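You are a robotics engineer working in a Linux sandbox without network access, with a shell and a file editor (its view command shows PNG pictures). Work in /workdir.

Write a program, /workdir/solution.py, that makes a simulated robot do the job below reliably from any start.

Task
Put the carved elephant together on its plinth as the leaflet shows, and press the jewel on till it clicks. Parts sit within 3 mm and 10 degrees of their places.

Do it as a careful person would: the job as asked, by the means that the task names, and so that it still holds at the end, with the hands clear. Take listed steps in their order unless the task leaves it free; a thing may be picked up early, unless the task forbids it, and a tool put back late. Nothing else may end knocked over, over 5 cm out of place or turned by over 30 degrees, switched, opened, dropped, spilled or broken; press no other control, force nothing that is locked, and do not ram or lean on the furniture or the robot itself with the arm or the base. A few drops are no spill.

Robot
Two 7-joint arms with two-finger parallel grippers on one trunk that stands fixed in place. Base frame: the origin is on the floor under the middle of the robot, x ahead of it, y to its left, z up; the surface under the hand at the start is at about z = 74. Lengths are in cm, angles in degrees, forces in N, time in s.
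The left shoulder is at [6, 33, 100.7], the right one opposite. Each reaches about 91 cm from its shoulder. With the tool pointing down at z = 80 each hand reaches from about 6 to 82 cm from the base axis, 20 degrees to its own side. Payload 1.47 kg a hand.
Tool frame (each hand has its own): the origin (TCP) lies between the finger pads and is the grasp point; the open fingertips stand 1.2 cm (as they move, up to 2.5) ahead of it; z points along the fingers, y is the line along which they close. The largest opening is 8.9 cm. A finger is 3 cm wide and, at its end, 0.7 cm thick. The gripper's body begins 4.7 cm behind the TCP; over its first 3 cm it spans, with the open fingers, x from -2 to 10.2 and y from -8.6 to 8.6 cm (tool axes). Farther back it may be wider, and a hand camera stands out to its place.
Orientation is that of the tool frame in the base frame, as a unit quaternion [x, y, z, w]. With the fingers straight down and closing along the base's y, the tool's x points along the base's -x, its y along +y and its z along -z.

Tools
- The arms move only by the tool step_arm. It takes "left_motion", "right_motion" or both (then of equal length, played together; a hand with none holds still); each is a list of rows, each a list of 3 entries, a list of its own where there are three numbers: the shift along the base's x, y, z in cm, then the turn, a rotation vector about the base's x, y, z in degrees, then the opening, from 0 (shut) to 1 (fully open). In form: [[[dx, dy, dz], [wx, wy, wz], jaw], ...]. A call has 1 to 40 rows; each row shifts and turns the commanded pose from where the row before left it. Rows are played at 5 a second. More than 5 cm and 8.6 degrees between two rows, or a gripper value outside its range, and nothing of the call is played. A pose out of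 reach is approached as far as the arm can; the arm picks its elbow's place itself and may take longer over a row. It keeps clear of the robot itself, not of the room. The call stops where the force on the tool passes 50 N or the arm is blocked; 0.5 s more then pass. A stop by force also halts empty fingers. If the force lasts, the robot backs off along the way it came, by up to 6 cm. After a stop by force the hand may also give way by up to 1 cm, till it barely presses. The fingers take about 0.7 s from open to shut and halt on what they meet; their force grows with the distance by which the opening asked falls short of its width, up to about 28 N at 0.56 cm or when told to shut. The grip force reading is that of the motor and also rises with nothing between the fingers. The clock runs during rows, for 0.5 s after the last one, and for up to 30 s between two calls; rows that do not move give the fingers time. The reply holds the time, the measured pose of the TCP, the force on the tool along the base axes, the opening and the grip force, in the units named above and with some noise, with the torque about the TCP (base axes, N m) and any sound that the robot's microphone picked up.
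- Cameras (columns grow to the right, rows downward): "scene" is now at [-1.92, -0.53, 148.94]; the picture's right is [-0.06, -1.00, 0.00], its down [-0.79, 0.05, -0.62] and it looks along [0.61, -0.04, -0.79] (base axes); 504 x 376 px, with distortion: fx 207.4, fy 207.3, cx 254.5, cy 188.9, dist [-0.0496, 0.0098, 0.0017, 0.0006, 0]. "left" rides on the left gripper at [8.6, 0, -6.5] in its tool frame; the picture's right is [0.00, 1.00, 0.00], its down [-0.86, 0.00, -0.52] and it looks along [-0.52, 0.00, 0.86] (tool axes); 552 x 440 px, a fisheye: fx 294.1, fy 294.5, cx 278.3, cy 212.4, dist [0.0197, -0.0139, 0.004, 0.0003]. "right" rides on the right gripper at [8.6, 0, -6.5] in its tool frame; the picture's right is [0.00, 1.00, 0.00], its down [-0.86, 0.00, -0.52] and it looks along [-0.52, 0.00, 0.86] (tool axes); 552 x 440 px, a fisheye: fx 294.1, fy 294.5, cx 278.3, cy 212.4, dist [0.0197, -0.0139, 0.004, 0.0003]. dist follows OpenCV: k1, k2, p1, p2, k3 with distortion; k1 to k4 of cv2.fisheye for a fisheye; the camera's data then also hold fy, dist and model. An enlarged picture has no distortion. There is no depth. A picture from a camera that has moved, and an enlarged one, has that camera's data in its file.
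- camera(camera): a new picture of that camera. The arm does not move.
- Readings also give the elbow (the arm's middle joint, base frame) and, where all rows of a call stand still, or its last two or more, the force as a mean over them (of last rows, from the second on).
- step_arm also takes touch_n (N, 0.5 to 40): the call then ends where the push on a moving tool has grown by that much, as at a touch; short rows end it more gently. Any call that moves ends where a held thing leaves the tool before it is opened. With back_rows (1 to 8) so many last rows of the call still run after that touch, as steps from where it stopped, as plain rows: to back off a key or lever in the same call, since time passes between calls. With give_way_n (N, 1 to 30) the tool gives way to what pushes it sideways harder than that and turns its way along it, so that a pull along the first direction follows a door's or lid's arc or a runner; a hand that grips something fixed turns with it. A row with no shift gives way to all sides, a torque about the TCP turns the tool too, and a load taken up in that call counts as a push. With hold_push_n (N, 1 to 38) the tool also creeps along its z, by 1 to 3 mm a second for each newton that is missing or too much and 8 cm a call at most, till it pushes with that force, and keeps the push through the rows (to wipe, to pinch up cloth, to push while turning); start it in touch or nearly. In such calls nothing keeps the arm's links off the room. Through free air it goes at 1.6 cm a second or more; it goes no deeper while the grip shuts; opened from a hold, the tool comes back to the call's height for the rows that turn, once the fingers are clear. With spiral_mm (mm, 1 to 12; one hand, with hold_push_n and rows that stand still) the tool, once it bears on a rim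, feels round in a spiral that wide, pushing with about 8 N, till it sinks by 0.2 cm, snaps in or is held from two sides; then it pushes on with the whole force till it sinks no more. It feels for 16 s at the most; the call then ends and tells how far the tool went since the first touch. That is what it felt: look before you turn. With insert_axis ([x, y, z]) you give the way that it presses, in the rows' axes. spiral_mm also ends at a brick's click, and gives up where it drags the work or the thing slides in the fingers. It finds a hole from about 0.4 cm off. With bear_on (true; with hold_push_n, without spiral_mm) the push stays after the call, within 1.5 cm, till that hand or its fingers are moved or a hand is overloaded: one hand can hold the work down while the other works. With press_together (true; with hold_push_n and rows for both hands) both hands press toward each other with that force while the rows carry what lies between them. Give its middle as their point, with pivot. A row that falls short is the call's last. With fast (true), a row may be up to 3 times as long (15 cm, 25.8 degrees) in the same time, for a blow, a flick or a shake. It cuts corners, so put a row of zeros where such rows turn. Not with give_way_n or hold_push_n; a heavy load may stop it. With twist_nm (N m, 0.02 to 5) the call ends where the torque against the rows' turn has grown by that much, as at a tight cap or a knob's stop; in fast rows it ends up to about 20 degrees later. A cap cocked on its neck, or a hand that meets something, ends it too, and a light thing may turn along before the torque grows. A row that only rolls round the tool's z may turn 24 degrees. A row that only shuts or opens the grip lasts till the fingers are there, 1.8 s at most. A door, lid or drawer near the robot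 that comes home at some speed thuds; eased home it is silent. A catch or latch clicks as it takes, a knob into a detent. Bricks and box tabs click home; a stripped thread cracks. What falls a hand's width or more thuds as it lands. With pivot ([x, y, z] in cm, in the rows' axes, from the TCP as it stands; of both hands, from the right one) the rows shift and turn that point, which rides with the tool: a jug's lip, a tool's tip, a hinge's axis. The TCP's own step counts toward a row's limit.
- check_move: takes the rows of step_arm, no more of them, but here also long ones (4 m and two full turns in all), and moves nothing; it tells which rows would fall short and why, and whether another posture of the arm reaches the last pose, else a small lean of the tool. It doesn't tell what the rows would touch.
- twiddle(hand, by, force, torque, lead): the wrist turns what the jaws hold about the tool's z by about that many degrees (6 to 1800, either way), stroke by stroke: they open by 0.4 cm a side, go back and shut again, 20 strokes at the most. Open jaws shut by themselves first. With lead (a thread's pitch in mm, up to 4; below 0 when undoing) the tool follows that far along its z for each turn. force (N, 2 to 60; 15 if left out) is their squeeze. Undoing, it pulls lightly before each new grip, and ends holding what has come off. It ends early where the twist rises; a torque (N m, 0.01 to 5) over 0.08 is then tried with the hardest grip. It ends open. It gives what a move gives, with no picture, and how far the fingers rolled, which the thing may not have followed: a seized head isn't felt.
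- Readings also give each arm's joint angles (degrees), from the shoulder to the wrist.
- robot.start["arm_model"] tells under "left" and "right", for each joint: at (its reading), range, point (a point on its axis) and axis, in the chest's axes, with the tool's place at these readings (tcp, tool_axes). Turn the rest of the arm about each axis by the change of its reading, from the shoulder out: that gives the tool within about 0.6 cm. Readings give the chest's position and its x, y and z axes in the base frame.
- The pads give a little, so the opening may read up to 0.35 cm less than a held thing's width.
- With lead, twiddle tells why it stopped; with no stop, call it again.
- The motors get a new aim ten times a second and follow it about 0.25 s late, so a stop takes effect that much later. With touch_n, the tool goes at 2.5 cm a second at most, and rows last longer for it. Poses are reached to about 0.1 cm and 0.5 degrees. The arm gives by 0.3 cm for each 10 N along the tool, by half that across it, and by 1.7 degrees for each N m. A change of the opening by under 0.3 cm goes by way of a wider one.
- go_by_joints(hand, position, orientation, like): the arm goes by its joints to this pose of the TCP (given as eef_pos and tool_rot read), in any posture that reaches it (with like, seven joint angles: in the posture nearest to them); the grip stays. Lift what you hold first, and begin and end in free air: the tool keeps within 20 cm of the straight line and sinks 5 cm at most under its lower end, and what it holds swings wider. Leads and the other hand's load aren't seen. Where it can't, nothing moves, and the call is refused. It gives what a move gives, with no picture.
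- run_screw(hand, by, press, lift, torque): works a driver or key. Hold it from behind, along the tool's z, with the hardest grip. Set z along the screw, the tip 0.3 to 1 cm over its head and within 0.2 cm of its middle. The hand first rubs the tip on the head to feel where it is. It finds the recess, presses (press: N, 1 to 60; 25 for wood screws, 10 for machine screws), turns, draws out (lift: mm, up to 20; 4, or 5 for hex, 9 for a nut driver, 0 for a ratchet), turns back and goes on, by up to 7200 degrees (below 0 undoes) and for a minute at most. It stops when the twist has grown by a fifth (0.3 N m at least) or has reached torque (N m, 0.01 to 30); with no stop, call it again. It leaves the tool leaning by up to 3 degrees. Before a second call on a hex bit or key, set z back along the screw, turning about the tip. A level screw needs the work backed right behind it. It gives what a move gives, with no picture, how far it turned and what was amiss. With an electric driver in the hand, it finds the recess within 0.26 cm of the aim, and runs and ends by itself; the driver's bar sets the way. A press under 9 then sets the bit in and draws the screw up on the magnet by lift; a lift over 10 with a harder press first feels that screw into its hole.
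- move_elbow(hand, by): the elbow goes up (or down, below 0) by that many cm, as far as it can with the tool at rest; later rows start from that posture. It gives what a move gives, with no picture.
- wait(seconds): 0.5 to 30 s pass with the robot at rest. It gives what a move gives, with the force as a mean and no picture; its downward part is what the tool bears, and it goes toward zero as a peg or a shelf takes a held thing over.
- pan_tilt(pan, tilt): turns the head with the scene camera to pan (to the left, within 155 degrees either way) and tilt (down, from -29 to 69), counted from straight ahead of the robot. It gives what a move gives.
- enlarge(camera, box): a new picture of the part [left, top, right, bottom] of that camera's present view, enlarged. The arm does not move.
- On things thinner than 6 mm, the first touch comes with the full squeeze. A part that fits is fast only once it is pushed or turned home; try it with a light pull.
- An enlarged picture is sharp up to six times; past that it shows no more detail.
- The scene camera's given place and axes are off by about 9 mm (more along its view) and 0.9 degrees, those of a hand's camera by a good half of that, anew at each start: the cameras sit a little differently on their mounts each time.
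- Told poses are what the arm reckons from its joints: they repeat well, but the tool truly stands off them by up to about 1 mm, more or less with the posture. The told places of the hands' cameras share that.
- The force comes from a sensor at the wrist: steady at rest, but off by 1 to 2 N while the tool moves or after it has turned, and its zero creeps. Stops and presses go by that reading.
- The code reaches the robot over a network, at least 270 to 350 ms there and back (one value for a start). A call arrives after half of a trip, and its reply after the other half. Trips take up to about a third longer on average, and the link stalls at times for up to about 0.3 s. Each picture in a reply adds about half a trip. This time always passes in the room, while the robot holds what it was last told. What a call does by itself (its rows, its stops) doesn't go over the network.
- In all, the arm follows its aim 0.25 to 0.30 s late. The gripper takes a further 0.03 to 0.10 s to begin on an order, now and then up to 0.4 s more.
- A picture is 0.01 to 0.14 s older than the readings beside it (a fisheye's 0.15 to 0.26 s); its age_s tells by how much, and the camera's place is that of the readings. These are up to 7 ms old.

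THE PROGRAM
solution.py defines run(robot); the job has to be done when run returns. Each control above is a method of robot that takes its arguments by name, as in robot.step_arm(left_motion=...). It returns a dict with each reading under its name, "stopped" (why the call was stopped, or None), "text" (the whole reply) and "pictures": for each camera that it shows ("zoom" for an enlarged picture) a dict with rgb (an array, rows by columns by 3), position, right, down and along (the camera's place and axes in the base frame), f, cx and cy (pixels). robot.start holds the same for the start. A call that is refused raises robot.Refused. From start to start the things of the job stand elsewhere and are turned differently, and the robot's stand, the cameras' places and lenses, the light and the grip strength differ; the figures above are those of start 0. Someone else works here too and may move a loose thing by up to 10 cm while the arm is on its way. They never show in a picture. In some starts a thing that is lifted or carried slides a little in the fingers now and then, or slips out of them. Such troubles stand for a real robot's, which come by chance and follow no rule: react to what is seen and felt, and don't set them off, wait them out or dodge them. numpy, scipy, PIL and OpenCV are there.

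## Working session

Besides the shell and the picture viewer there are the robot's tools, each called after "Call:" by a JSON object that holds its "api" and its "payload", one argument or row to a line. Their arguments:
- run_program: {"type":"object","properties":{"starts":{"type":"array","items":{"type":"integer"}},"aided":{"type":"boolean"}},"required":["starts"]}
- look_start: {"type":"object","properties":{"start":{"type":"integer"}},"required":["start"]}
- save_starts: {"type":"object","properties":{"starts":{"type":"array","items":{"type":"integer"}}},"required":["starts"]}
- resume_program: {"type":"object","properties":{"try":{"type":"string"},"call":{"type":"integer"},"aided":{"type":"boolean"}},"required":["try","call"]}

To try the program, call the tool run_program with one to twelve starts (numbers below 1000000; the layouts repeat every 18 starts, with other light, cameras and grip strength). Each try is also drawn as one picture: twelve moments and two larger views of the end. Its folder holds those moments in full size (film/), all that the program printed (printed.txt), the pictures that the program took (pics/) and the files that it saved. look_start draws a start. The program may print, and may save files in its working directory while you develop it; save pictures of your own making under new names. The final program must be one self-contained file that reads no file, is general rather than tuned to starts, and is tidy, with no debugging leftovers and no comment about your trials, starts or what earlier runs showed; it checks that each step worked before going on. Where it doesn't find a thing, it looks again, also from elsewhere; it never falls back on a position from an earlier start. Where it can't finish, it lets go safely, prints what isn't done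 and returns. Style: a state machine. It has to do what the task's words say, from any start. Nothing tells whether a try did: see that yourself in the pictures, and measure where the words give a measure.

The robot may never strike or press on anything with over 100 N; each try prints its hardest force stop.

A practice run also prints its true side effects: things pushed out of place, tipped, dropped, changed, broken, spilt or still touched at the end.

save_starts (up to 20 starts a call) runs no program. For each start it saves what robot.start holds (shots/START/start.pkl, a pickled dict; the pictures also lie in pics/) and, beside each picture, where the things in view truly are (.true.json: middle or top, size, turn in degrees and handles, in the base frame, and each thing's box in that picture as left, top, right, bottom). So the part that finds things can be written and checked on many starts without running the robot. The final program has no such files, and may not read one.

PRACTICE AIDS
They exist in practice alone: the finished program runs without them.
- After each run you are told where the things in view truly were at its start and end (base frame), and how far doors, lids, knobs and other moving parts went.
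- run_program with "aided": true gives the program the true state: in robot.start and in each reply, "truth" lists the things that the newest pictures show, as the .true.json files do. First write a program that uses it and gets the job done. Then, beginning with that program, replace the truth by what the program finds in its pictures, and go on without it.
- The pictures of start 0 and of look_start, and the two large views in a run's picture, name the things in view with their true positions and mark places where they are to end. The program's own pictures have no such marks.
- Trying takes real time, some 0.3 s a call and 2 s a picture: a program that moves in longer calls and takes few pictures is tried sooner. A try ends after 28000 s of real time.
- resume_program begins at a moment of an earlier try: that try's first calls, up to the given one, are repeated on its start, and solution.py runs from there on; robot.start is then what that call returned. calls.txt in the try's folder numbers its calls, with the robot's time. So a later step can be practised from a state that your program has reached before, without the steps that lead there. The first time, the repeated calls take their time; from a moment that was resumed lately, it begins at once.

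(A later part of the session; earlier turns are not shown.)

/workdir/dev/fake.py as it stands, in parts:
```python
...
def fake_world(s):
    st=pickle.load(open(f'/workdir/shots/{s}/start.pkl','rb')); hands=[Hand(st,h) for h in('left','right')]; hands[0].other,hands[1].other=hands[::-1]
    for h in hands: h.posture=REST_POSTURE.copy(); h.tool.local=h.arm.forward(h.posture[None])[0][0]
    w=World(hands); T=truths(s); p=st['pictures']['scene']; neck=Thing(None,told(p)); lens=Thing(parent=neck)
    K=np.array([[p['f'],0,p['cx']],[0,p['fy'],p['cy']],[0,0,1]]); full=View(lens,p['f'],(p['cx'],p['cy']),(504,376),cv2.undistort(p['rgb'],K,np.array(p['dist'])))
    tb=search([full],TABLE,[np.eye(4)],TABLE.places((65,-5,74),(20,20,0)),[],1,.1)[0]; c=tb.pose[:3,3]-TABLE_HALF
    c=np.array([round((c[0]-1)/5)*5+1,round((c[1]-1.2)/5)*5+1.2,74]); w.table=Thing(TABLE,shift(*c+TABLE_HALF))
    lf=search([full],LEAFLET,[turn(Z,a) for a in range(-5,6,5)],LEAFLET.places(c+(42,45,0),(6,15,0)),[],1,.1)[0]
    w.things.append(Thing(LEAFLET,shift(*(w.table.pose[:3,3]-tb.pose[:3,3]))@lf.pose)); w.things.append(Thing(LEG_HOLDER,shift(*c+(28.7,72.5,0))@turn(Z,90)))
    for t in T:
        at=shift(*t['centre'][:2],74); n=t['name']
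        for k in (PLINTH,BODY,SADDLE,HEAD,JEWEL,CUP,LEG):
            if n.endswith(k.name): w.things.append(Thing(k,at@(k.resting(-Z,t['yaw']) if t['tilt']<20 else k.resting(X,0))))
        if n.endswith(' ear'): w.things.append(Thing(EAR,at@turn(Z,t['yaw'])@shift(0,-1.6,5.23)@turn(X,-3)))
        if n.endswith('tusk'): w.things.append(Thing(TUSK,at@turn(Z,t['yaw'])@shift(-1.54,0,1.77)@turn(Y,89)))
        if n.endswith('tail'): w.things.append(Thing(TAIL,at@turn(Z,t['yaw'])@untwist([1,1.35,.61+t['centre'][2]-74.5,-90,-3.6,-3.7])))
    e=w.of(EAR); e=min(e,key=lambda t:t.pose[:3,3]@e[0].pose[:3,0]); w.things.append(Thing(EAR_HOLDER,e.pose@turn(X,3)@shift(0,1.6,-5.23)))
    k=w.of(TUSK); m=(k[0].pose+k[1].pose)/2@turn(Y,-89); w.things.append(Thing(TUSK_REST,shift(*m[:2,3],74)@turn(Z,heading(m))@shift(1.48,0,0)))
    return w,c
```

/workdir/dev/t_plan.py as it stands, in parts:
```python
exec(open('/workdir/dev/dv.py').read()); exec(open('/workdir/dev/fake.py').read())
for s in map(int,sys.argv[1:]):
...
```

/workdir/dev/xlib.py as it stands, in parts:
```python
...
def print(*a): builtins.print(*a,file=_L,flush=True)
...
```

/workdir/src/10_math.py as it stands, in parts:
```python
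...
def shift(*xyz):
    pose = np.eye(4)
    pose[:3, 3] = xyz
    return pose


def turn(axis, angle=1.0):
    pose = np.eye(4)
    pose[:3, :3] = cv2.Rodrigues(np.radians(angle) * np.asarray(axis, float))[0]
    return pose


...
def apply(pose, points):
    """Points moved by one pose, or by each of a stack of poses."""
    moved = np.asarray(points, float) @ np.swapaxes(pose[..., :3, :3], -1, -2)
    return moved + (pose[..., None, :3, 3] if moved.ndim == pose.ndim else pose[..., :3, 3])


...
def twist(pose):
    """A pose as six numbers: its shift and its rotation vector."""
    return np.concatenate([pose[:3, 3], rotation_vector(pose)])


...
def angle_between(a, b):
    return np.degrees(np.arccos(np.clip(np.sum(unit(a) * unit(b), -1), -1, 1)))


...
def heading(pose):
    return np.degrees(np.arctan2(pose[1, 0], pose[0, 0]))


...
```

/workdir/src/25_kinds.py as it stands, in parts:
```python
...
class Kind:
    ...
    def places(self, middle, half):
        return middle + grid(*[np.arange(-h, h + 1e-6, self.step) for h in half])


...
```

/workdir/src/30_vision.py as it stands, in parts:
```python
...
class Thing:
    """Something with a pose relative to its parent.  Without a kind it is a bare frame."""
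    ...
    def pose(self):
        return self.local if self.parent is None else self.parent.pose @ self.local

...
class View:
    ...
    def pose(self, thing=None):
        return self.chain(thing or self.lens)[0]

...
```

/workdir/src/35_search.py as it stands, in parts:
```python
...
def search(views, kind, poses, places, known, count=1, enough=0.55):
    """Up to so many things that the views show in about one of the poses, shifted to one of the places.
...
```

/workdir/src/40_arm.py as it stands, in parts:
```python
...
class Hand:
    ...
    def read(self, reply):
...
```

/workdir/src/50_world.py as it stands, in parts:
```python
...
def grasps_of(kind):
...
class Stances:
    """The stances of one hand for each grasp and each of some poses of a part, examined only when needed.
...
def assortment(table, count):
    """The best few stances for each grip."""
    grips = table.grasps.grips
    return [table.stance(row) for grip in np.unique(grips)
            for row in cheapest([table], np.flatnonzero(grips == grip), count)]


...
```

View /workdir/start0/pics/000_scene.png

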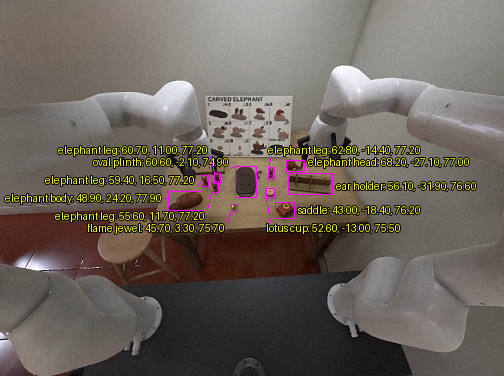

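```bash
cd /workdir && cat dev/t_search.py dev/t_table.py dev/xlib.py dev/e4.py dev/e5.py; ls runs runs/008_start4 runs/007_start8 tools
```

```text
exec(open('/workdir/dev/dv.py').read())
exec(open('/workdir/src/35_search.py').read().replace('found[:count]','found'))
for s in map(int,sys.argv[1:]):
    S,st,last=pickle.load(open(f'runs/008_start{s}/scene.pkl','rb'))
    p=S[0]['pic']; neck=Thing(None,told(p)); lens=Thing(parent=neck)
    K=np.array([[p['f'],0,p['cx']],[0,p['fy'],p['cy']],[0,0,1]])
    full=View(lens,p['f'],(p['cx'],p['cy']),(504,376),cv2.undistort(p['rgb'],K,np.array(p['dist'])))
    V=[View(lens,z['pic']['f'],(z['pic']['cx'],z['pic']['cy']),(504,376),z['pic']['rgb']) for z in S[1:]]
    t0=time.time()
    lf=search([full],LEAFLET,[turn(Z,a) for a in range(-20,21,5)],LEAFLET.places((75,-5,74),(25,25,0)),[],1,.3)[:1]
    r=search([full],TABLE,[turn(Z,a) for a in (-3,0,3)],TABLE.places((65,-5,74),(20,20,0)),[],1,.2); table=r[0]
    match([full],[table],[Slack(table,(2,2,1.5,1,1,2))],lf,3);match(V,[table],[Slack(table,(2,2,1.5,1,1,2))],lf,1)
    print(s,'table',[round(float(a.score),2) for a in r[:3]],twist(table.pose),np.round(support(V,table,lf),2),round(time.time()-t0,1))
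    flat=shift(*table.pose[:2,3],74)@turn(Z,heading(table.pose)); lens.put(flat@inverse(table.pose)@lens.pose,neck); table.local=flat
    known=[table]; c=table.pose[:3,3]
    T=truths(s); line=''
    for kind,n in ((LEAFLET,1),(PLINTH,1),(SADDLE,1),(BODY,1),(HEAD,1),(LEG,4),(JEWEL,1),(CUP,1),(EAR_HOLDER,1),(LEG_HOLDER,1),(TUSK_REST,1),(EAR,2),(TUSK,2),(TAIL,1)):
        t0=time.time()
        if kind is LEAFLET: r=search([full],kind,[turn(Z,a) for a in range(-20,21,5)],kind.places(c,TABLE_HALF),known,1,.3)
        elif kind is EAR:
            h=[t for t in known if t.kind is EAR_HOLDER][0]; r=search(V,kind,[turn(Z,heading(h.pose)+a) for a in (0,180)],np.vstack([kind.places(p,(.5,.5,0)) for p in apply(h.pose,HOLDER_SLOTS)]),known,2,.3)
        elif kind is TUSK:
            h=[t for t in known if t.kind is TUSK_REST][0]; p=h.pose[:3,3]+1.35*Z; r=search(V,kind,[kind.resting(X,heading(h.pose)+a) for a in (0,180)],kind.places(p,(4,4,0)),[t for t in known if t is not h],2,.3)
        else: r=search(V,kind,kind.resting_poses(kind.rests if kind in(LEG,TAIL) else kind.rests[:1]),kind.places(c,TABLE_HALF),known,n,.3)
        out=[]
        for k,t in enumerate(r[:n+1]):
            d=min([(length(t.centre[:2]-x['centre'][:2])) for x in T if x['name'].endswith(kind.name)]+[99])
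            out.append(('%.2f' if k<n else '[%.2f]')%t.score+('(%.0f)'%d if 3<d<99 and k<n else ''))
        known+=r[:n]
        line+=' | %s %s %.0fs'%(kind.name,' '.join(out),time.time()-t0)
    print(line)
    sheet([draw(v,known,known,gain=1.2) for v in V],3,f'v/s{s}.png')
exec(open('/workdir/dev/dv.py').read())
ims=[]
for s in (1,3,4,5,7,9,10,14):
    S,st,last=pickle.load(open(f'runs/008_start{s}/scene.pkl','rb'))
    p=S[0]['pic']; neck=Thing(None,told(p)); lens=Thing(parent=neck)
    V=[View(lens,z['pic']['f'],(z['pic']['cx'],z['pic']['cy']),(504,376),z['pic']['rgb']) for z in S[1:]]
    K=np.array([[p['f'],0,p['cx']],[0,p['fy'],p['cy']],[0,0,1]])
    full=View(lens,p['f'],(p['cx'],p['cy']),(504,376),cv2.undistort(p['rgb'],K,np.array(p['dist'])))
    th=[Thing(k,shift(*t['centre'][:2],74)@k.resting(-Z,t['yaw'])) for t in truths(s) for k in (PLINTH,BODY,SADDLE,HEAD,LEG,JEWEL) if t['name'].endswith(k.name) and t['tilt']==0]
    for r in (3.5,2,.5): match(V,th,[Slack(lens,(1,1))],th,r)
    # ortho picture
    xs,ys=np.meshgrid(np.arange(20,115,.1),np.arange(-66,50,.1),indexing='ij'); P=np.stack([xs,ys,74+0*xs],-1).reshape(-1,3); O=np.zeros(xs.shape+(3,),np.float32)
    for v in [full]+V:
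        px=v.project(P).reshape(xs.shape+(2,)); m=v.contains(px); O[m]=cv2.remap(v.colours,px.astype(np.float32),None,cv2.INTER_LINEAR)[m]
    gx=np.median(length(O[3:]-O[:-3])[:,150:400],axis=1); gy=np.median(np.abs(O[:,3:]-O[:,:-3])[250:650,:,2],axis=0)
    f=20.15+.1*gx[:300].argmax(); b=80.15+.1*gx[600:].argmax(); r=-65.85+.1*gy[:300].argmax(); l=14.15+.1*gy[800:].argmax()
    lf=search([full],LEAFLET,[turn(Z,a) for a in range(-20,21,5)],np.array([60,-30,74.]),np.array([100,20,74.]),[],3)[0][1]
    match([full]+V,[lf],[Slack(lf,(2,2,.01,.01,5,5))],[],2); 
    print(s,twist(lens.local),'front %.1f depth %.1f right %.1f width %.1f'%(f,b-f,r,l-r),twist(lf.pose)-(f,r,0,0,0,0))
    if s in (3,9): ims+=[draw(full,[lf],[],2.5,1)[100:500,400:900],draw(V[1],[lf],[],1,1),draw(V[2],[lf],[],1,1)]
sheet(ims,3)
import numpy as np, cv2, time, pickle, builtins
_L=open('log.txt','w')
def print(*a): builtins.print(*a,file=_L,flush=True)
from scipy.spatial.transform import Rotation as Rot
def unit(v):
    v=np.asarray(v,float); return v/np.linalg.norm(v)
def rz(a): return Rot.from_euler('z',a,degrees=True).as_matrix()
def ry(a): return Rot.from_euler('y',a,degrees=True).as_matrix()
def rx(a): return Rot.from_euler('x',a,degrees=True).as_matrix()
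DOWN=np.diag([-1.,1,-1])
CAMP=np.array([8.6,0,-6.5]); CAMA=unit([-0.5168,0,0.8561])
class X:
    def __init__(s,robot):
        s.r=robot; s.last=robot.start; s.jaw={h:robot.start[h+'_width']/8.9 for h in('left','right')}; s.log=[]
        for h in s.jaw:
            if s.jaw[h]>0.98: s.jaw[h]=1.0
    def pose(s,h):
        return np.array(s.last[h+'_eef_pos']),Rot.from_quat(s.last[h+'_tool_rot']).as_matrix()
    def note(s,r,h,tag=''):
        if h+'_eef_pos' in r: s.last=r
        print(tag,r.get('clock'),r.get(h+'_eef_pos'),'F',r.get(h+'_contact_force'),'w',r.get(h+'_width'),r.get(h+'_finger_force'),'q',r.get(h+'_joint angles'),r['stopped'],list(r.get('pictures',{})))
    def move(s,h,p=None,R=None,jaw=None,step=4.,astep=8.,**kw):
        p0,R0=s.pose(h)
        p=p0 if p is None else np.array(p,float); R=R0 if R is None else R
        if jaw is not None: s.jaw[h]=jaw
        w=Rot.from_matrix(R@R0.T).as_rotvec(degrees=True); d=p-p0
        n=int(max(1,np.ceil(np.linalg.norm(d)/step),np.ceil(np.linalg.norm(w)/astep)))
        rows=[[(d/n).tolist(),(w/n).tolist(),s.jaw[h]]]*n
        t=time.time()
        r=s.r.step_arm(**{h+'_motion':rows},**kw); s.note(r,h,'move %.1fs'%(time.time()-t)); return r
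    def view(s,h,target,dist,az,el):
        """camera looks at target with heading az, elevation el below the level"""
        R=rz(az)@ry(el-58.88)@DOWN
        c=np.array(target)-dist*(R@CAMA)
        return c-R@CAMP,R
    def zoom(s,h,target=None,mag=3,tag=''):
        if target is None: u,v=278.3,212.4
        else:
            p,R=s.pose(h); q=R.T@(np.array(target)-p)-CAMP
            x,y,z=q[1],q@np.array([-0.8561,0,-0.5168]),q@CAMA
            th=np.arctan2(np.hypot(x,y),z); td=th*(1+0.0197*th**2-0.0139*th**4)
            u=278.3+294.1*td*x/np.hypot(x,y); v=212.4+294.5*td*y/np.hypot(x,y)
        a,b=276/mag,220/mag
        u=np.clip(u,a,552-a); v=np.clip(v,b,440-b)
        t=time.time()
        box=[int(u-a),int(v-b),int(u+a),int(v+b)]
        r=s.r.enlarge(camera=h,box=box)
        z=r['pictures']['zoom']
        print('zoom',tag,box)
        s.log.append(dict(tag=tag,hand=h,pic=z,pose=s.pose(h),width=s.last[h+'_width'],truth=r.get('truth'),q=s.last[h+'_joint angles']))
        return z
    def cam(s,h,tag=''):
        t=time.time()
        r=s.r.camera(camera=h); z=r['pictures'][h]
        print('cam %.1fs'%(time.time()-t),tag)
        if h!='scene': s.log.append(dict(tag=tag,hand=h,pic=z,pose=s.pose(h),width=s.last[h+'_width'],truth=r.get('truth'),q=s.last[h+'_joint angles']))
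        return z
    def save(s): pickle.dump(s.log,open('log.pkl','wb'))

def skew(v): return np.array([[0,-v[2],v[1]],[v[2],0,-v[0]],[-v[1],v[0],0]])
class Kin:
    def __init__(s,start,h):
        m=start['arm_model'][h]; C=np.array(start['chest axes']).T; c=np.array(start['chest position'])
        s.at=np.radians(m['at']); s.lo,s.hi=np.radians(m['range']).T
        s.pt=np.array(m['point'])@C.T+c; s.ax=np.array([unit(a) for a in m['axis']])@C.T
        s.tcp=C@m['tcp']+c; s.R=Rot.from_matrix(C@np.array(m['tool_axes']).T).as_matrix()
        s.K=[skew(a) for a in s.ax]
    def fk(s,q):
        n=len(q); R=np.tile(np.eye(3),(n,1,1)); t=np.zeros((n,3)); P=np.zeros((n,7,3)); A=np.zeros((n,7,3))
        for j in range(7):
            P[:,j]=R@s.pt[j]+t; A[:,j]=R@s.ax[j]
            a=(q[:,j]-s.at[j])[:,None,None]
            R=R@(np.eye(3)+np.sin(a)*s.K[j]+(1-np.cos(a))*(s.K[j]@s.K[j])); t=P[:,j]-R@s.pt[j]
        return R@s.tcp+t,R@s.R,P,A
    def ik(s,p,Rg,q,it=60):
        q=q.copy()
        for _ in range(it):
            t,R,P,A=s.fk(q)
            e=np.hstack([(p-t)/30,Rot.from_matrix(Rg@R.transpose(0,2,1)).as_rotvec()])
            J=np.concatenate([np.cross(A,t[:,None]-P)/30,A],2).transpose(0,2,1)
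            Ji=J.transpose(0,2,1)@np.linalg.inv(J@J.transpose(0,2,1)+0.003*np.eye(6))
            g=np.zeros_like(q); g[:,2]=-0.2*q[:,2]*(_<it-15); g[:,4]=-0.05*q[:,4]*(_<it-15)
            d=(Ji@(e-(J@g[...,None])[...,0])[...,None])[...,0]+g
            d*=np.minimum(1,0.4/np.abs(d).max(1).clip(1e-9))[:,None]
            q+=d; q[:,6]=(q[:,6]+np.pi)%(2*np.pi)-np.pi
            q[:,:6]=np.clip(q[:,:6],s.lo[:6]+.05,s.hi[:6]-.05)
        return q,(np.linalg.norm(e,axis=1)<0.003)&(np.abs(q[:,6])<s.hi[6]-.02)&(q[:,3]>0.4)
def goj(x,h,p,R,tag=''):
    k=Kin(x.r.start,h) if 'arm_model' in x.r.start else None
    q0=np.radians([x.last[h+'_joint angles']]); q0=np.vstack([q0,np.radians([[20,0,0,100,0,80,0]])])
    q,ok=k.ik(np.array(p,float),R,q0)
    if not ok.any(): print('no ik',tag); return False
    q=q[np.argmax(ok)]
    t=time.time()
    try: r=x.r.go_by_joints(hand=h,position=list(map(float,p)),orientation=Rot.from_matrix(R).as_quat().tolist(),like=np.degrees(q).tolist())
    except x.r.Refused as e: print('refused',e); return False
    x.note(r,h,'goj %.1fs %s %s'%(time.time()-t,np.round(p,2),np.degrees(q).round(1))); return True
HS=np.array([[0,5,1,2],[0,-5,1,2],[0,0,1,2],[0,7,-6,3],[0,-7,-6,3],[9,0,-7,3],[-4.5,0,-9,3],[0,0,-10,6],[0,0,-18,5],[0,0,-25,6.]])
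def clear(k,q,xmax):
    t,R,P,A=k.fk(q); S=np.einsum('nij,kj->nki',R,HS[:,:3])+t[:,None]
    return (S[...,2]-HS[:,3]>82.5).all() and (S[...,0]+HS[:,3]<xmax).all() and (P[:,3:,2]>89).all() and (S[...,0]-HS[:,3]>16).all()
def tour(x,h,name,T,mag,xmax,views):
    k=Kin(x.r.start,h); n=0
    for az,el,d in views:
        best=None
        for roll in (0,180,90,-90):
            p,R=x.view(h,T,d,az,el); a=R@CAMA; Q=Rot.from_rotvec(a*roll,degrees=True).as_matrix(); c=p+R@CAMP
            R=Q@R; p=c-R@CAMP
            q0=np.radians([x.last[h+'_joint angles']]); q,ok=k.ik(p,R,np.vstack([q0,np.radians([[20,0,0,100,0,80,0]])]))
            if not ok.any(): continue
            q=q[np.argmax(ok)]
            if abs(q[4])>1.7 or not clear(k,q0+np.linspace(0.1,1,15)[:,None]*(q-q0),xmax): continue
            c=np.abs(q-q0).sum()
            if best is None or c<best[0]: best=c,p,R
        if best and goj(x,h,best[1],best[2]):
            x.r.wait(seconds=0.5); x.last=x.r.wait(seconds=0.5)
            x.zoom(h,T,mag*d/22,name); n+=1
            if n%3==1: x.zoom(h,T,1.6,name+'_wide')
    builtins.print(name,n)
def truths(s):
    import json
    T={}
    for c in ('scene','left','right'):
        for t in json.load(open(f'/workdir/shots/{s}/pics/000_{c}.true.json'))['things']: T[(t['name'],tuple(t['centre']))]=t
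    return [T[k] for k in sorted(T)]
def run(robot):
    x=X(robot); S=[]
    def grab(r,k): S.append(dict(pic=r['pictures'][k],truth=r.get('truth')))
    for h in ('left','right'):
        x.zoom(h,x.pose(h)[0]+x.pose(h)[1]@[0,4.8,-0.5],2.5,'finger'); x.zoom(h,x.pose(h)[0]+x.pose(h)[1]@[0,-4.8,-0.5],2.5,'finger')
        x.move(h,jaw=0.25); x.zoom(h,x.pose(h)[0]+x.pose(h)[1]@[0,0,0.5],2.5,'finger'); x.zoom(h,None,1.5,'wide')
    goj(x,'left',[32,38,120],rz(-15)@DOWN)
    goj(x,'right',[36,-31,120],rz(-15)@DOWN)
    r=robot.pan_tilt(pan=-5,tilt=50); print(r['text']); x.last=r
    r=robot.camera(camera='scene'); grab(r,'scene'); p=r['pictures']['scene']
    for T in ([75,25,74],[75,-7,74],[75,-38,74],[45,25,74],[45,-7,74],[45,-36,74]):
        d=np.array(T)-p['position']; z=d@p['along']; u=p['cx']+p['f']*(d@p['right'])/z; v=p['cy']+p['f']*(d@p['down'])/z; a=p['f']*22/z
        grab(robot.enlarge(camera='scene',box=[int(u-a),int(v-a*.746),int(u+a),int(v+a*.746)]),'zoom')
    pickle.dump((S,robot.start,x.last),open('scene.pkl','wb'))
    x.save()
def run(robot):
    x=X(robot); T=truths(8)
    def at(n,i=0): return np.array([t['centre'] for t in T if t['name'].endswith(n)][i])
    def show(h,o,name,tip,R,w,ahead,mag):
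        sg=1 if h=='right' else -1
        G=np.array([44,-6*sg,103.]); p=np.array(tip)-R[:,2]*2.5
        goj(x,h,p+[0,0,11],R); x.move(h,p+[0,0,4],R,jaw=min(1,(w+1.6)/8.9)); x.move(h,p,R,touch_n=4); x.move(h,p,R,touch_n=4); x.zoom(h,tip,2,name+'_pre')
        x.move(h,jaw=(w+.3)/8.9); x.move(h,jaw=0); x.zoom(h,tip,2,name+'_shut'); x.move(h,p+[0,0,3],R,step=.5); x.move(h,p+[0,0,14],R,step=2)
        for k,Rv in enumerate((rz(-90*sg)@DOWN,rz(-178*sg)@DOWN,rz(-90*sg)@ry(55)@DOWN)):
            if goj(x,h,G-Rv[:,2]*ahead,Rv):
                x.last=robot.wait(seconds=0.6); x.zoom(o,G,mag,name); x.log[-1]['other']=x.pose(h)
                if k==0: x.zoom(h,G,1.8,name+'_own')
        x.save(); goj(x,h,G,rz(-90*sg)@DOWN);goj(x,h,p+[0,0,14],R); x.move(h,p+[0,0,2],R); x.move(h,p+[0,0,1.5],R); x.move(h,p,R,step=.2,touch_n=3); x.move(h,jaw=min(1,(w+1.6)/8.9)); x.move(h,p+[0,0,12],R)
    goj(x,'left',*x.view('left',[44,-6,103],27,-90,0))

    show('right','left','tusk',at('tusk',0)+rz(-101)@[-0.4+1.1,0,0.1],rz(-101)@ry(-30)@DOWN,1.1,2.5,5)
    show('right','left','head',at('head')+rz(-92)@[-1.8,0,-1.2],rz(-92)@DOWN,4.4,2.5,4)
    show('right','left','jewel',at('jewel')+[0,0,-1.2],rz(-90)@DOWN,2.3,2.5,6)
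    show('right','left','leg',at('leg',1)+[0,0,0],rz(-120)@DOWN,2.5,3,5)
    goj(x,'left',[40,30,103],rz(-90)@DOWN);goj(x,'right',*x.view('right',[44,6,103],27,90,0)); x.move('right',jaw=1)
    show('left','right','cup',at('cup')+[0,0,-0.9],rz(-40)@ry(-15)@DOWN,4.2,2.5,6)
    show('left','right','body',at('body')+rz(160)@[-1.8,0,-1.2],rz(160)@DOWN,6.4,2.5,2.6)
    show('left','right','saddle',at('saddle')+[0,0,-1.9],rz(-124)@DOWN,6.8,2.5,4.5)
    x.save()
runs:
002_start0
003_start0
004_start0
005_start8
006_start8
007_start8
008_start1
008_start10
008_start14
008_start3
008_start4
008_start5
008_start7
008_start9

runs/007_start8:
calls.txt
film
film.png
log.pkl
log.txt
pics
printed.txt
solution.py

runs/008_start4:
calls.txt
film
film.png
log.pkl
log.txt
pics
printed.txt
scene.pkl
solution.py

tools:
lay.py
lay2.py
mont.py
```

```bash
cd /workdir && cat tools/lay2.py; python3 tools/lay2.py 2>/dev/null | head -60; python3 -c "
import json;d=json.load(open('shots/0/pics/000_scene.true.json'));print(d.keys());print(d['things'][:3])"
```

```text
import json,glob,pickle,cv2,numpy as np
A={}
for s in range(18):
    T={}
    for c in ('scene','left','right'):
        for t in json.load(open(f'shots/{s}/pics/000_{c}.true.json'))['things']:
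            T[(t['name'],tuple(t['centre']))]=t
    for k in sorted(T): t=T[k]; A.setdefault(t['name'],[]).append(f"{s}:({t['centre'][0]:.0f},{t['centre'][1]:.0f}"+(f",{t['yaw']:.0f}" if t['name'][-3:] not in('leg','cup','wel') else '')+(f",t{t['tilt']},z{t['centre'][2]}" if 'tail' in t['name'] else '')+")")
    st=pickle.load(open(f'shots/{s}/start.pkl','rb'))
    print(s,[(c,p['rgb'].shape[:2],p['f']) for c,p in st['pictures'].items()],st['pictures']['scene']['position'])
for k,v in A.items():
    if 'ear' in k and 'holder' not in k: continue
    print(k,' '.join(v))
0 [('scene', (376, 504), 207.4), ('right', (440, 552), 294.1), ('left', (440, 552), 294.1)] [ -1.92  -0.53 148.94]
1 [('scene', (376, 504), 263.3), ('right', (440, 552), 294.1), ('left', (440, 552), 294.1)] [ -1.78  -0.38 149.12]
2 [('scene', (376, 504), 237.4), ('right', (440, 552), 294.1), ('left', (440, 552), 294.1)] [ -2.39  -1.99 148.66]
3 [('scene', (376, 504), 279.2), ('right', (440, 552), 294.1), ('left', (440, 552), 294.1)] [ -2.06  -1.04 148.83]
4 [('scene', (376, 504), 208.8), ('right', (440, 552), 294.1), ('left', (440, 552), 294.1)] [ -1.65  -0.67 149.31]
5 [('scene', (376, 504), 260.1), ('right', (440, 552), 294.1), ('left', (440, 552), 294.1)] [ -0.76   0.22 150.74]
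6 [('scene', (376, 504), 228.2), ('right', (440, 552), 294.1), ('left', (440, 552), 294.1)] [ -2.34  -0.5  148.43]
7 [('scene', (376, 504), 229.4), ('right', (440, 552), 294.1), ('left', (440, 552), 294.1)] [ -2.45  -0.78 148.34]
8 [('scene', (376, 504), 264.9), ('right', (440, 552), 294.1), ('left', (440, 552), 294.1)] [ -1.9    0.27 148.95]
9 [('scene', (376, 504), 254.2), ('right', (440, 552), 294.1), ('left', (440, 552), 294.1)] [ -2.27  -1.78 147.33]
10 [('scene', (376, 504), 224.7), ('right', (440, 552), 294.1), ('left', (440, 552), 294.1)] [-1.8100e+00 -3.0000e-02  1.4905e+02]
11 [('scene', (376, 504), 250.1), ('right', (440, 552), 294.1), ('left', (440, 552), 294.1)] [ -2.27  -1.26 148.62]
12 [('scene', (376, 504), 242.1), ('right', (440, 552), 294.1), ('left', (440, 552), 294.1)] [ -2.23   0.6  148.57]
13 [('scene', (376, 504), 230.6), ('right', (440, 552), 294.1), ('left', (440, 552), 294.1)] [-2.2300e+00  1.0000e-02  1.4855e+02]
14 [('scene', (376, 504), 256.3), ('right', (440, 552), 294.1), ('left', (440, 552), 294.1)] [ -2.    -0.26 148.81]
15 [('scene', (376, 504), 244.1), ('right', (440, 552), 294.1), ('left', (440, 552), 294.1)] [ -1.82  -1.38 149.2 ]
16 [('scene', (376, 504), 246.5), ('right', (440, 552), 294.1), ('left', (440, 552), 294.1)] [ -1.95  -0.51 148.89]
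17 [('scene', (376, 504), 268.0), ('right', (440, 552), 294.1), ('left', (440, 552), 294.1)] [ -2.13   0.19 148.67]
ear holder 0:(56,-32,-101) 1:(53,-25,-58) 2:(44,-35,-83) 3:(47,-30,-68) 4:(61,-34,-86) 5:(62,-42,-86) 6:(48,-37,-83) 7:(46,-38,-97) 8:(40,-23,-94) 9:(39,-38,-106) 13:(40,-23,-76) 14:(53,-28,-75) 15:(62,-39,-77) 16:(59,-31,-90) 17:(46,-33,-91)
elephant body 0:(49,24,111) 1:(52,30,93) 2:(51,11,92) 3:(46,19,-14) 4:(62,24,-105) 5:(52,-4,-85) 6:(50,12,-91) 7:(45,8,77) 8:(36,31,160) 9:(36,15,119) 10:(54,31,69) 11:(42,18,145) 12:(59,38,-177) 13:(46,27,-14) 14:(51,33,-153) 15:(62,16,-89) 16:(54,32,95) 17:(39,25,-34)
elephant head 0:(68,-27,-102) 1:(68,-18,-82) 2:(61,-29,-78) 3:(66,-26,-129) 4:(74,-22,-104) 5:(74,-36,-112) 6:(62,-31,-89) 7:(57,-32,-101) 8:(62,-22,-92) 9:(53,-30,-85) 10:(70,-18,-64) 11:(66,-35,-82) 12:(59,-23,-77) 13:(62,-19,-97) 14:(66,-26,-116) 15:(77,-27,-92) 16:(68,-24,-72) 17:(55,-27,-118)
elephant leg 0:(56,12) 0:(59,16) 0:(61,11) 0:(63,-14) 1:(42,-8) 1:(57,17) 1:(60,11) 1:(79,27) 2:(40,13) 2:(42,4) 2:(51,25) 2:(72,11) 3:(42,-5) 3:(53,7) 3:(82,29) 3:(84,34) 4:(47,18) 4:(47,23) 4:(66,11) 4:(80,36) 5:(61,9) 5:(62,-6) 5:(69,-4) 5:(88,15) 6:(35,13) 6:(41,11) 6:(52,31) 6:(59,-9) 7:(31,7) 7:(52,19) 7:(61,-23) 7:(67,23) 8:(31,-2) 8:(40,-7) 8:(41,18) 8:(68,29) 9:(51,12) 9:(54,27) 9:(60,-9) 9:(73,11) 10:(43,-1) 10:(72,17) 10:(73,25) 10:(84,25) 11:(48,-6) 11:(55,25) 11:(64,-2) 11:(64,27) 12:(37,1) 12:(53,22) 12:(62,-5) 12:(62,7) 13:(39,8) 13:(58,6) 13:(64,-3) 13:(80,28) 14:(40,6) 14:(64,8) 14:(70,6) 14:(76,30) 15:(50,20) 15:(54,-12) 15:(55,10) 15:(65,2) 16:(42,22) 16:(61,30) 16:(62,14) 16:(88,26) 17:(38,35) 17:(44,7) 17:(52,24) 17:(76,26)
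elephant tail 0:(64,-9,-76,t90,z74.5) 1:(86,-39,45,t90,z74.5) 2:(37,-47,178,t90,z74.5) 3:(60,-47,69,t90,z74.5) 4:(69,-11,179,t100,z75.1) 5:(63,-27,137,t90,z74.5) 6:(64,-12,141,t90,z74.5) 7:(72,-37,49,t90,z74.5) 8:(30,-37,-66,t90,z74.5) 9:(34,-44,-44,t77,z75.2) 10:(64,-32,-12,t105,z75.1) 11:(60,-30,92,t90,z74.5) 12:(54,-18,-33,t90,z74.5) 13:(58,-12,-109,t90,z74.5) 14:(66,-48,-135,t90,z74.5) 15:(53,-28,-143,t90,z74.5) 16:(44,-41,-42,t90,z74.5) 17:(58,-34,-92,t90,z74.5)
flame jewel 0:(46,3) 1:(52,-4) 2:(34,-32) 3:(51,-10) 4:(52,-24) 5:(70,-51) 6:(38,-34) 7:(31,-17) 8:(54,-13) 9:(41,-1) 10:(45,-30) 11:(39,6) 12:(65,-23) 13:(49,12) 14:(43,-19) 15:(55,-21) 16:(53,-14) 17:(32,-28)
lotus cup 0:(53,-13) 1:(49,11) 2:(34,-18) 3:(61,11) 4:(50,-18) 5:(47,-37) 6:(34,-14) 7:(58,-2) 8:(63,0) 9:(34,-6) 10:(54,4) 11:(38,-25) 12:(43,25) 13:(52,18) 14:(48,7) 15:(49,13) 16:(47,-13) 17:(34,-15)
oval plinth 0:(61,-2,-1) 1:(66,-5,179) 2:(54,-8,-176) 3:(67,-4,61) 4:(63,-6,-81) 5:(69,-19,21) 6:(46,-4,177) 7:(44,-12,101) 8:(51,0,-71) 9:(50,-9,-99) 10:(68,-1,96) 11:(61,-17,-173) 12:(51,-2,-86) 13:(51,-5,-2) 14:(63,-7,-91) 15:(70,-11,-36) 16:(54,1,-130) 17:(56,-8,151)
saddle 0:(43,-18,26) 1:(43,-0,-119) 2:(39,-8,5) 3:(60,23,145) 4:(50,-2,55) 5:(61,19,-92) 6:(32,5,-23) 7:(31,0,74) 8:(37,5,-124) 9:(36,-21,12) 10:(46,14,68) 11:(54,6,9) 12:(34,8,125) 13:(36,-2,169) 14:(53,21,-142) 15:(49,-1,-129) 16:(55,18,-156) 17:(40,-2,33)
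wooden tusk 0:(75,-43,-115) 0:(80,-45,-115) 1:(66,-41,-102) 1:(71,-42,-102) 2:(57,-49,-81) 2:(62,-48,-81) 3:(76,-35,-105) 3:(81,-36,-105) 4:(83,-34,-64) 4:(88,-31,-64) 5:(76,-47,-99) 5:(81,-48,-99) 6:(64,-41,-81) 6:(69,-41,-81) 7:(58,-48,-60) 7:(63,-46,-61) 8:(50,-40,-101) 8:(55,-41,-101) 9:(55,-52,-77) 9:(60,-50,-77) 10:(80,-37,-67) 10:(84,-35,-67) 11:(72,-48,-73) 11:(77,-47,-73) 12:(69,-35,-115) 12:(74,-37,-115) 13:(65,-39,-52) 13:(69,-36,-52) 14:(74,-38,-89) 14:(79,-38,-89) 15:(84,-38,-75) 15:(88,-37,-75) 16:(75,-36,-80) 16:(80,-36,-80) 17:(54,-40,-99) 17:(59,-41,-99)
leg holder 10:(65,24,-87) 11:(64,13,-90) 12:(59,23,-90)
dict_keys(['time_s', 'things'])
[{'name': 'oval plinth', 'centre': [60.6, -2.1, 74.9], 'size': [18.0, 10.0, 1.8], 'yaw': -1.0, 'tilt': 0, 'foot_top_z': [74.0, 75.8], 'box': [235, 166, 256, 197]}, {'name': 'elephant leg', 'centre': [55.6, 11.7, 77.2], 'size': [2.5, 2.5, 6.5], 'yaw': 141.0, 'tilt': 0, 'foot_top_z': [74.0, 80.5], 'box': [211, 181, 218, 192]}, {'name': 'elephant leg', 'centre': [59.4, 16.5, 77.2], 'size': [2.5, 2.5, 6.5], 'yaw': 169.0, 'tilt': 0, 'foot_top_z': [74.0, 80.5], 'box': [201, 175, 208, 186]}]
```

```bash
cd /workdir && ls v | head -50; ls runs/005_start8/pics | head -5; python3 -c "
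import pickle
st=pickle.load(open('shots/0/start.pkl','rb')); print([k for k in st]); print(st['arm_model']['right'])"
```

```text
a.png
b.png
lay.txt
models_tuned.py
o1.txt
s1.png
s10.png
s14.png
s3.png
s4.png
s5.png
s7.png
s9.png
tuned.pkl
000_left.json
000_left.png
000_right.json
000_right.png
000_scene.json
['stopped', 'text', 'clock', 'left_eef_pos', 'left_tool_rot', 'left_contact_force', 'left_wrist_torque', 'left_width', 'left_finger_force', 'left_joint angles', 'left_elbow', 'right_eef_pos', 'right_tool_rot', 'right_contact_force', 'right_wrist_torque', 'right_width', 'right_finger_force', 'right_joint angles', 'right_elbow', 'chest position', 'chest axes', 'head pan, tilt', 'pictures', 'arm_model']
{'at': [47.7, -16.81, -34.37, 121.79, -9.86, 72.51, -162.53], 'range': [[-175.0, 175.0], [-116.0, 118.0], [-175.0, 175.0], [-3.0, 181.0], [-175.0, 175.0], [-95.0, 178.0], [-175.0, 175.0]], 'point': [[6.0, -33.0, 0.0], [6.0, -33.0, 0.0], [0.3, -39.27, 28.05], [5.28, -38.19, 29.3], [39.02, -28.96, 26.26], [39.02, -28.96, 26.26], [46.26, -26.68, 16.55]], 'axis': [[0.0, 0.0, 1.0], [-0.7396, 0.673, 0.0], [-0.1947, -0.2139, 0.9573], [-0.2468, 0.9552, 0.1633], [0.9095, 0.2865, -0.3014], [-0.3005, 0.9538, 0.0], [-0.0008, -0.0003, -1.0]], 'slides': [False, False, False, False, False, False, False], 'tcp': [46.25, -26.68, 1.57], 'tool_axes': [[-1.0, -0.0002, 0.0008], [-0.0002, 1.0, -0.0003], [-0.0008, -0.0003, -1.0]]}
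```

View /workdir/v/s4.png

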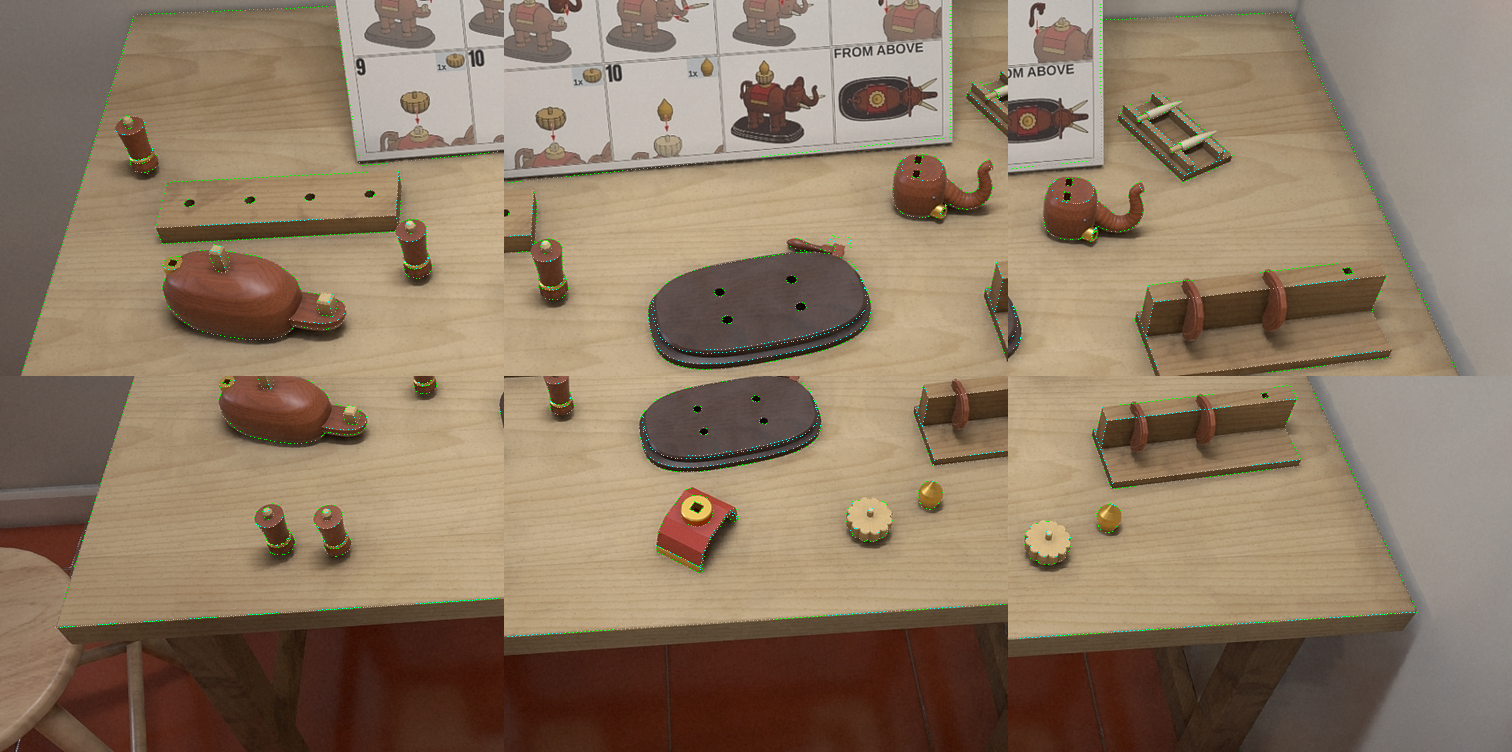

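View /workdir/runs/007_start8/film.png

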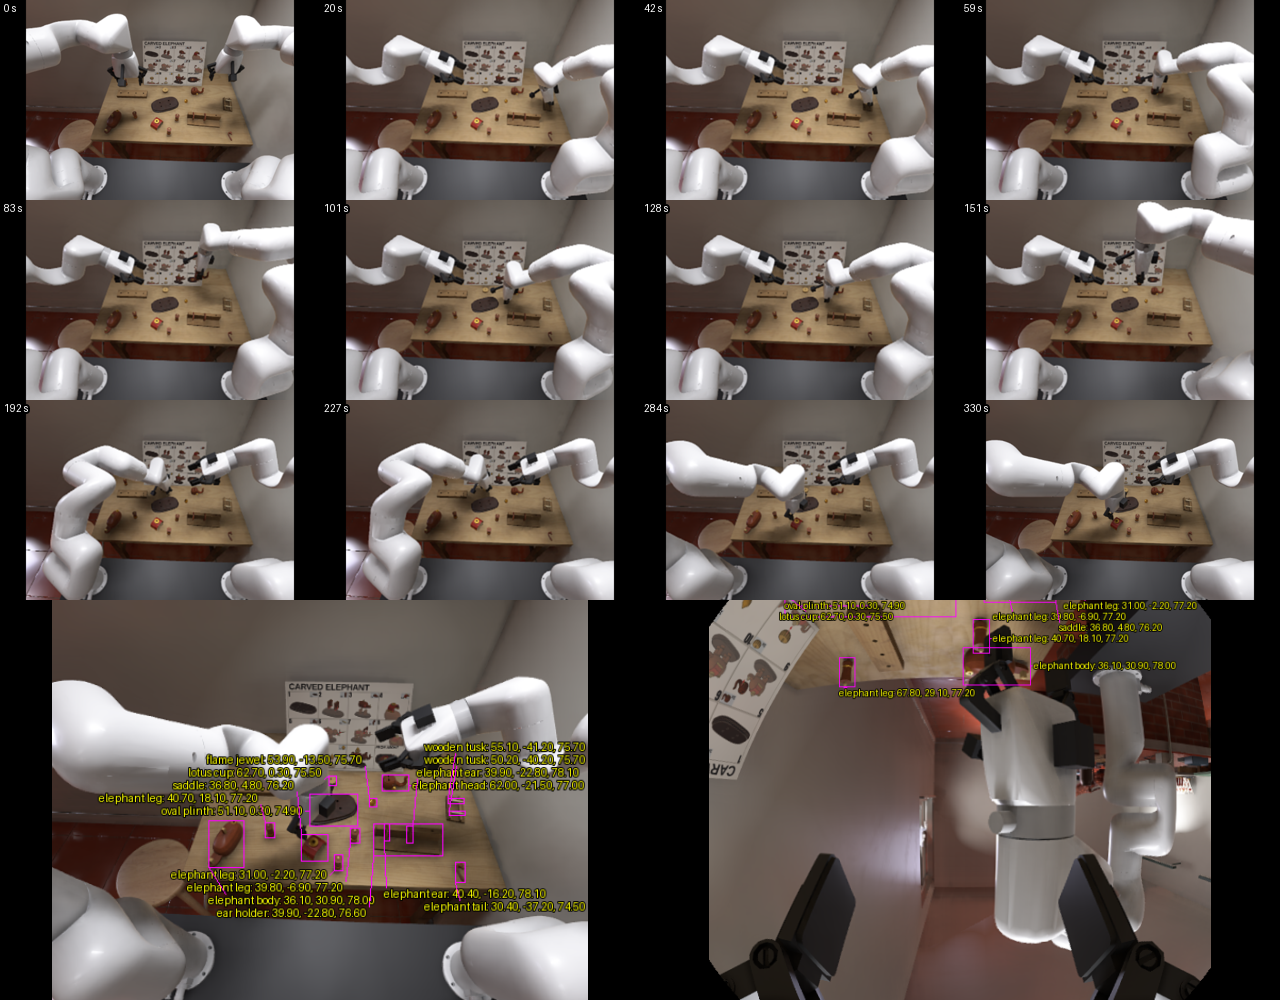

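```bash
cd /workdir && export OMP_NUM_THREADS=1 OPENBLAS_NUM_THREADS=1 && python3 - <<'E'
import re
s=open('dev/fake.py').read()
a=s.index("    tb=search("); b=s.index("w.things.append(Thing(LEG_HOLDER")
s=s[:a]+'''    c=np.array([*[(36,-48.8),(36,-48.8),(26,-58.8),(36,-48.8),(41,-48.8),(41,-58.8),(26,-53.8),(26,-58.8),(26,-48.8),(26,-58.8),(36,-48.8),(31,-58.8),(26,-48.8),(31,-48.8),(36,-48.8),(41,-53.8),(36,-48.8),(26,-48.8)][s],74]); w.table=Thing(TABLE,shift(*c+TABLE_HALF))
    lf=search([full],LEAFLET,[turn(Z,a) for a in range(-5,6,5)],LEAFLET.places(c+(42,45,0),(6,15,0)),[],1,.1)[0]
    w.things.append(Thing(LEAFLET,shift(c[0]+42,lf.pose[1,3],74)@turn(Z,heading(lf.pose)))); '''+s[b:]
open('dev/fake.py','w').write(s)
E
cat > dev/t_tusk.py <<'E'
exec(open('/workdir/dev/dv.py').read()); exec(open('/workdir/dev/fake.py').read())
for s in map(int,sys.argv[1:]):
    w,c=fake_world(s); pl=w.of(PLINTH)[0]; L,R=w.hands
    if pl.pose[:3,0]@(R.arm.shoulder-pl.pose[:3,3])<0: pl.local=pl.local@turn(Z,180)
    P=pl.pose; B=P@shift(0,0,PLINTH_TOP+LEG_TOP); H=B@shift(*NECK); M=np.diag([1,-1,1,1.])
    w.of(BODY)[0].put(B); w.of(HEAD)[0].put(H); w.of(SADDLE)[0].put(B@shift(0,0,BACK_TOP))
    for l,h in zip(w.of(LEG),LEG_HOLES): l.put(P@shift(*h+PLINTH_TOP*Z))
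    G=grasps_of(TUSK); print(s,c,twist(w.of(LEAFLET)[0].pose),twist(P))
    def show(t):
        t0=time.time(); a=assortment(t,4); return '%.0fs '%(time.time()-t0)+' '.join('[%.1f z%.1f p%.0f t%.0f]'%(x.cost,apply(x.grasp,[0,0,2.4])[2],np.degrees(np.arcsin(x.grasp[2,2])),angle_between((x.part_pose@x.grasp)[:3,2],-Z)) for x in a)
    for part,seat in zip(w.of(TUSK),(H@TUSK_SOCKET,H@M@TUSK_SOCKET@M)):
        print(' take',show(Stances(w,R,part,G,part.pose@TUSK.spins,2*Z)))
        print(' leave',show(Stances(w,R,part,G,seat@TUSK.spins,seat[:3,2]*2.6)))
E
python3 dev/t_tusk.py 8 0 2
```

```text
8 [ 26.  -48.8  74. ] [68.   -6.08 74.    0.    0.   -0.1 ] [ 51.1   0.3  74.    0.    0.  -71. ]
 take 2s [3.0 z2.1 p45 t46] [3.0 z2.1 p45 t46] [3.5 z2.2 p30 t31] [3.5 z2.2 p30 t31] [6.0 z2.5 p45 t46] [6.0 z2.5 p45 t46]
 leave 4s [3.0 z0.3 p-60 t68] [3.0 z0.3 p-60 t68] [3.0 z0.8 p-60 t68] [3.0 z0.8 p-60 t68] [3.4 z1.1 p-60 t68] [3.4 z1.1 p-60 t68] [4.0 z2.8 p15 t27] [4.0 z2.8 p15 t27]
 take 1s [3.1 z2.1 p45 t46] [3.1 z2.1 p45 t46] [3.3 z2.2 p30 t31] [3.3 z2.2 p30 t31] [6.0 z2.5 p45 t46] [6.0 z2.5 p45 t46] [7.2 z2.7 p60 t61] [7.2 z2.7 p60 t61]
 leave 4s [3.2 z0.3 p-60 t62] [3.2 z0.3 p-60 t62] [3.7 z0.2 p-90 t82] [3.8 z0.4 p-75 t82] [3.2 z1.6 p-30 t60] [3.2 z1.6 p-30 t60] [3.4 z1.4 p-45 t54] [3.4 z1.4 p-45 t54]
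0 [ 36.  -48.8  74. ] [78.   -2.26 74.    0.    0.   -5.28] [ 60.6  -2.1  74.    0.    0.  179. ]
 take 1s [5.1 z2.0 p30 t34] [5.1 z2.0 p30 t34]
 leave 4s [3.2 z0.4 p-75 t75] [3.2 z0.4 p-75 t75] [3.3 z0.3 p-60 t62] [3.3 z0.3 p-60 t62] [3.4 z1.1 p-60 t68] [3.4 z1.1 p-60 t68] [3.9 z1.6 p-30 t60] [3.9 z1.6 p-30 t60]
 take 1s 
 leave 4s [3.5 z0.3 p-60 t62] [3.5 z0.3 p-60 t62] [4.0 z0.4 p-75 t75] [4.0 z0.4 p-75 t75] [3.4 z1.1 p-60 t68] [3.4 z1.1 p-60 t68] [3.7 z1.4 p-45 t54] [3.7 z1.4 p-45 t54]
2 [ 26.  -58.8  74. ] [ 68.   -22.54  74.     0.     0.     4.45] [  54.4   -8.    74.    -0.    -0.  -176. ]
 take 1s [3.2 z2.1 p45 t46] [3.2 z2.1 p45 t46] [3.4 z2.2 p30 t31] [3.4 z2.2 p30 t31] [6.2 z2.5 p45 t46] [6.2 z2.5 p45 t46] [7.1 z2.7 p60 t61] [7.1 z2.7 p60 t61]
 leave 5s [3.2 z0.3 p-60 t62] [3.2 z0.3 p-60 t62] [4.3 z0.4 p-75 t78] [4.3 z0.4 p-75 t78] [3.4 z1.1 p-60 t68] [3.4 z1.1 p-60 t68] [3.9 z0.3 p-60 t68] [3.9 z0.3 p-60 t68]
 take 1s [3.2 z2.1 p45 t46] [3.2 z2.1 p45 t46] [3.3 z2.2 p30 t31] [3.3 z2.2 p30 t31] [6.1 z2.5 p45 t46] [6.1 z2.5 p45 t46] [7.0 z2.7 p60 t61] [7.0 z2.7 p60 t61]
 leave 6s [3.3 z0.2 p-90 t82] [3.3 z0.2 p-90 t82] [3.5 z0.3 p-60 t62] [3.5 z0.3 p-60 t62] [3.4 z1.6 p-30 t60] [3.4 z1.6 p-30 t60] [3.8 z1.4 p-45 t54] [3.8 z1.4 p-45 t54]
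```

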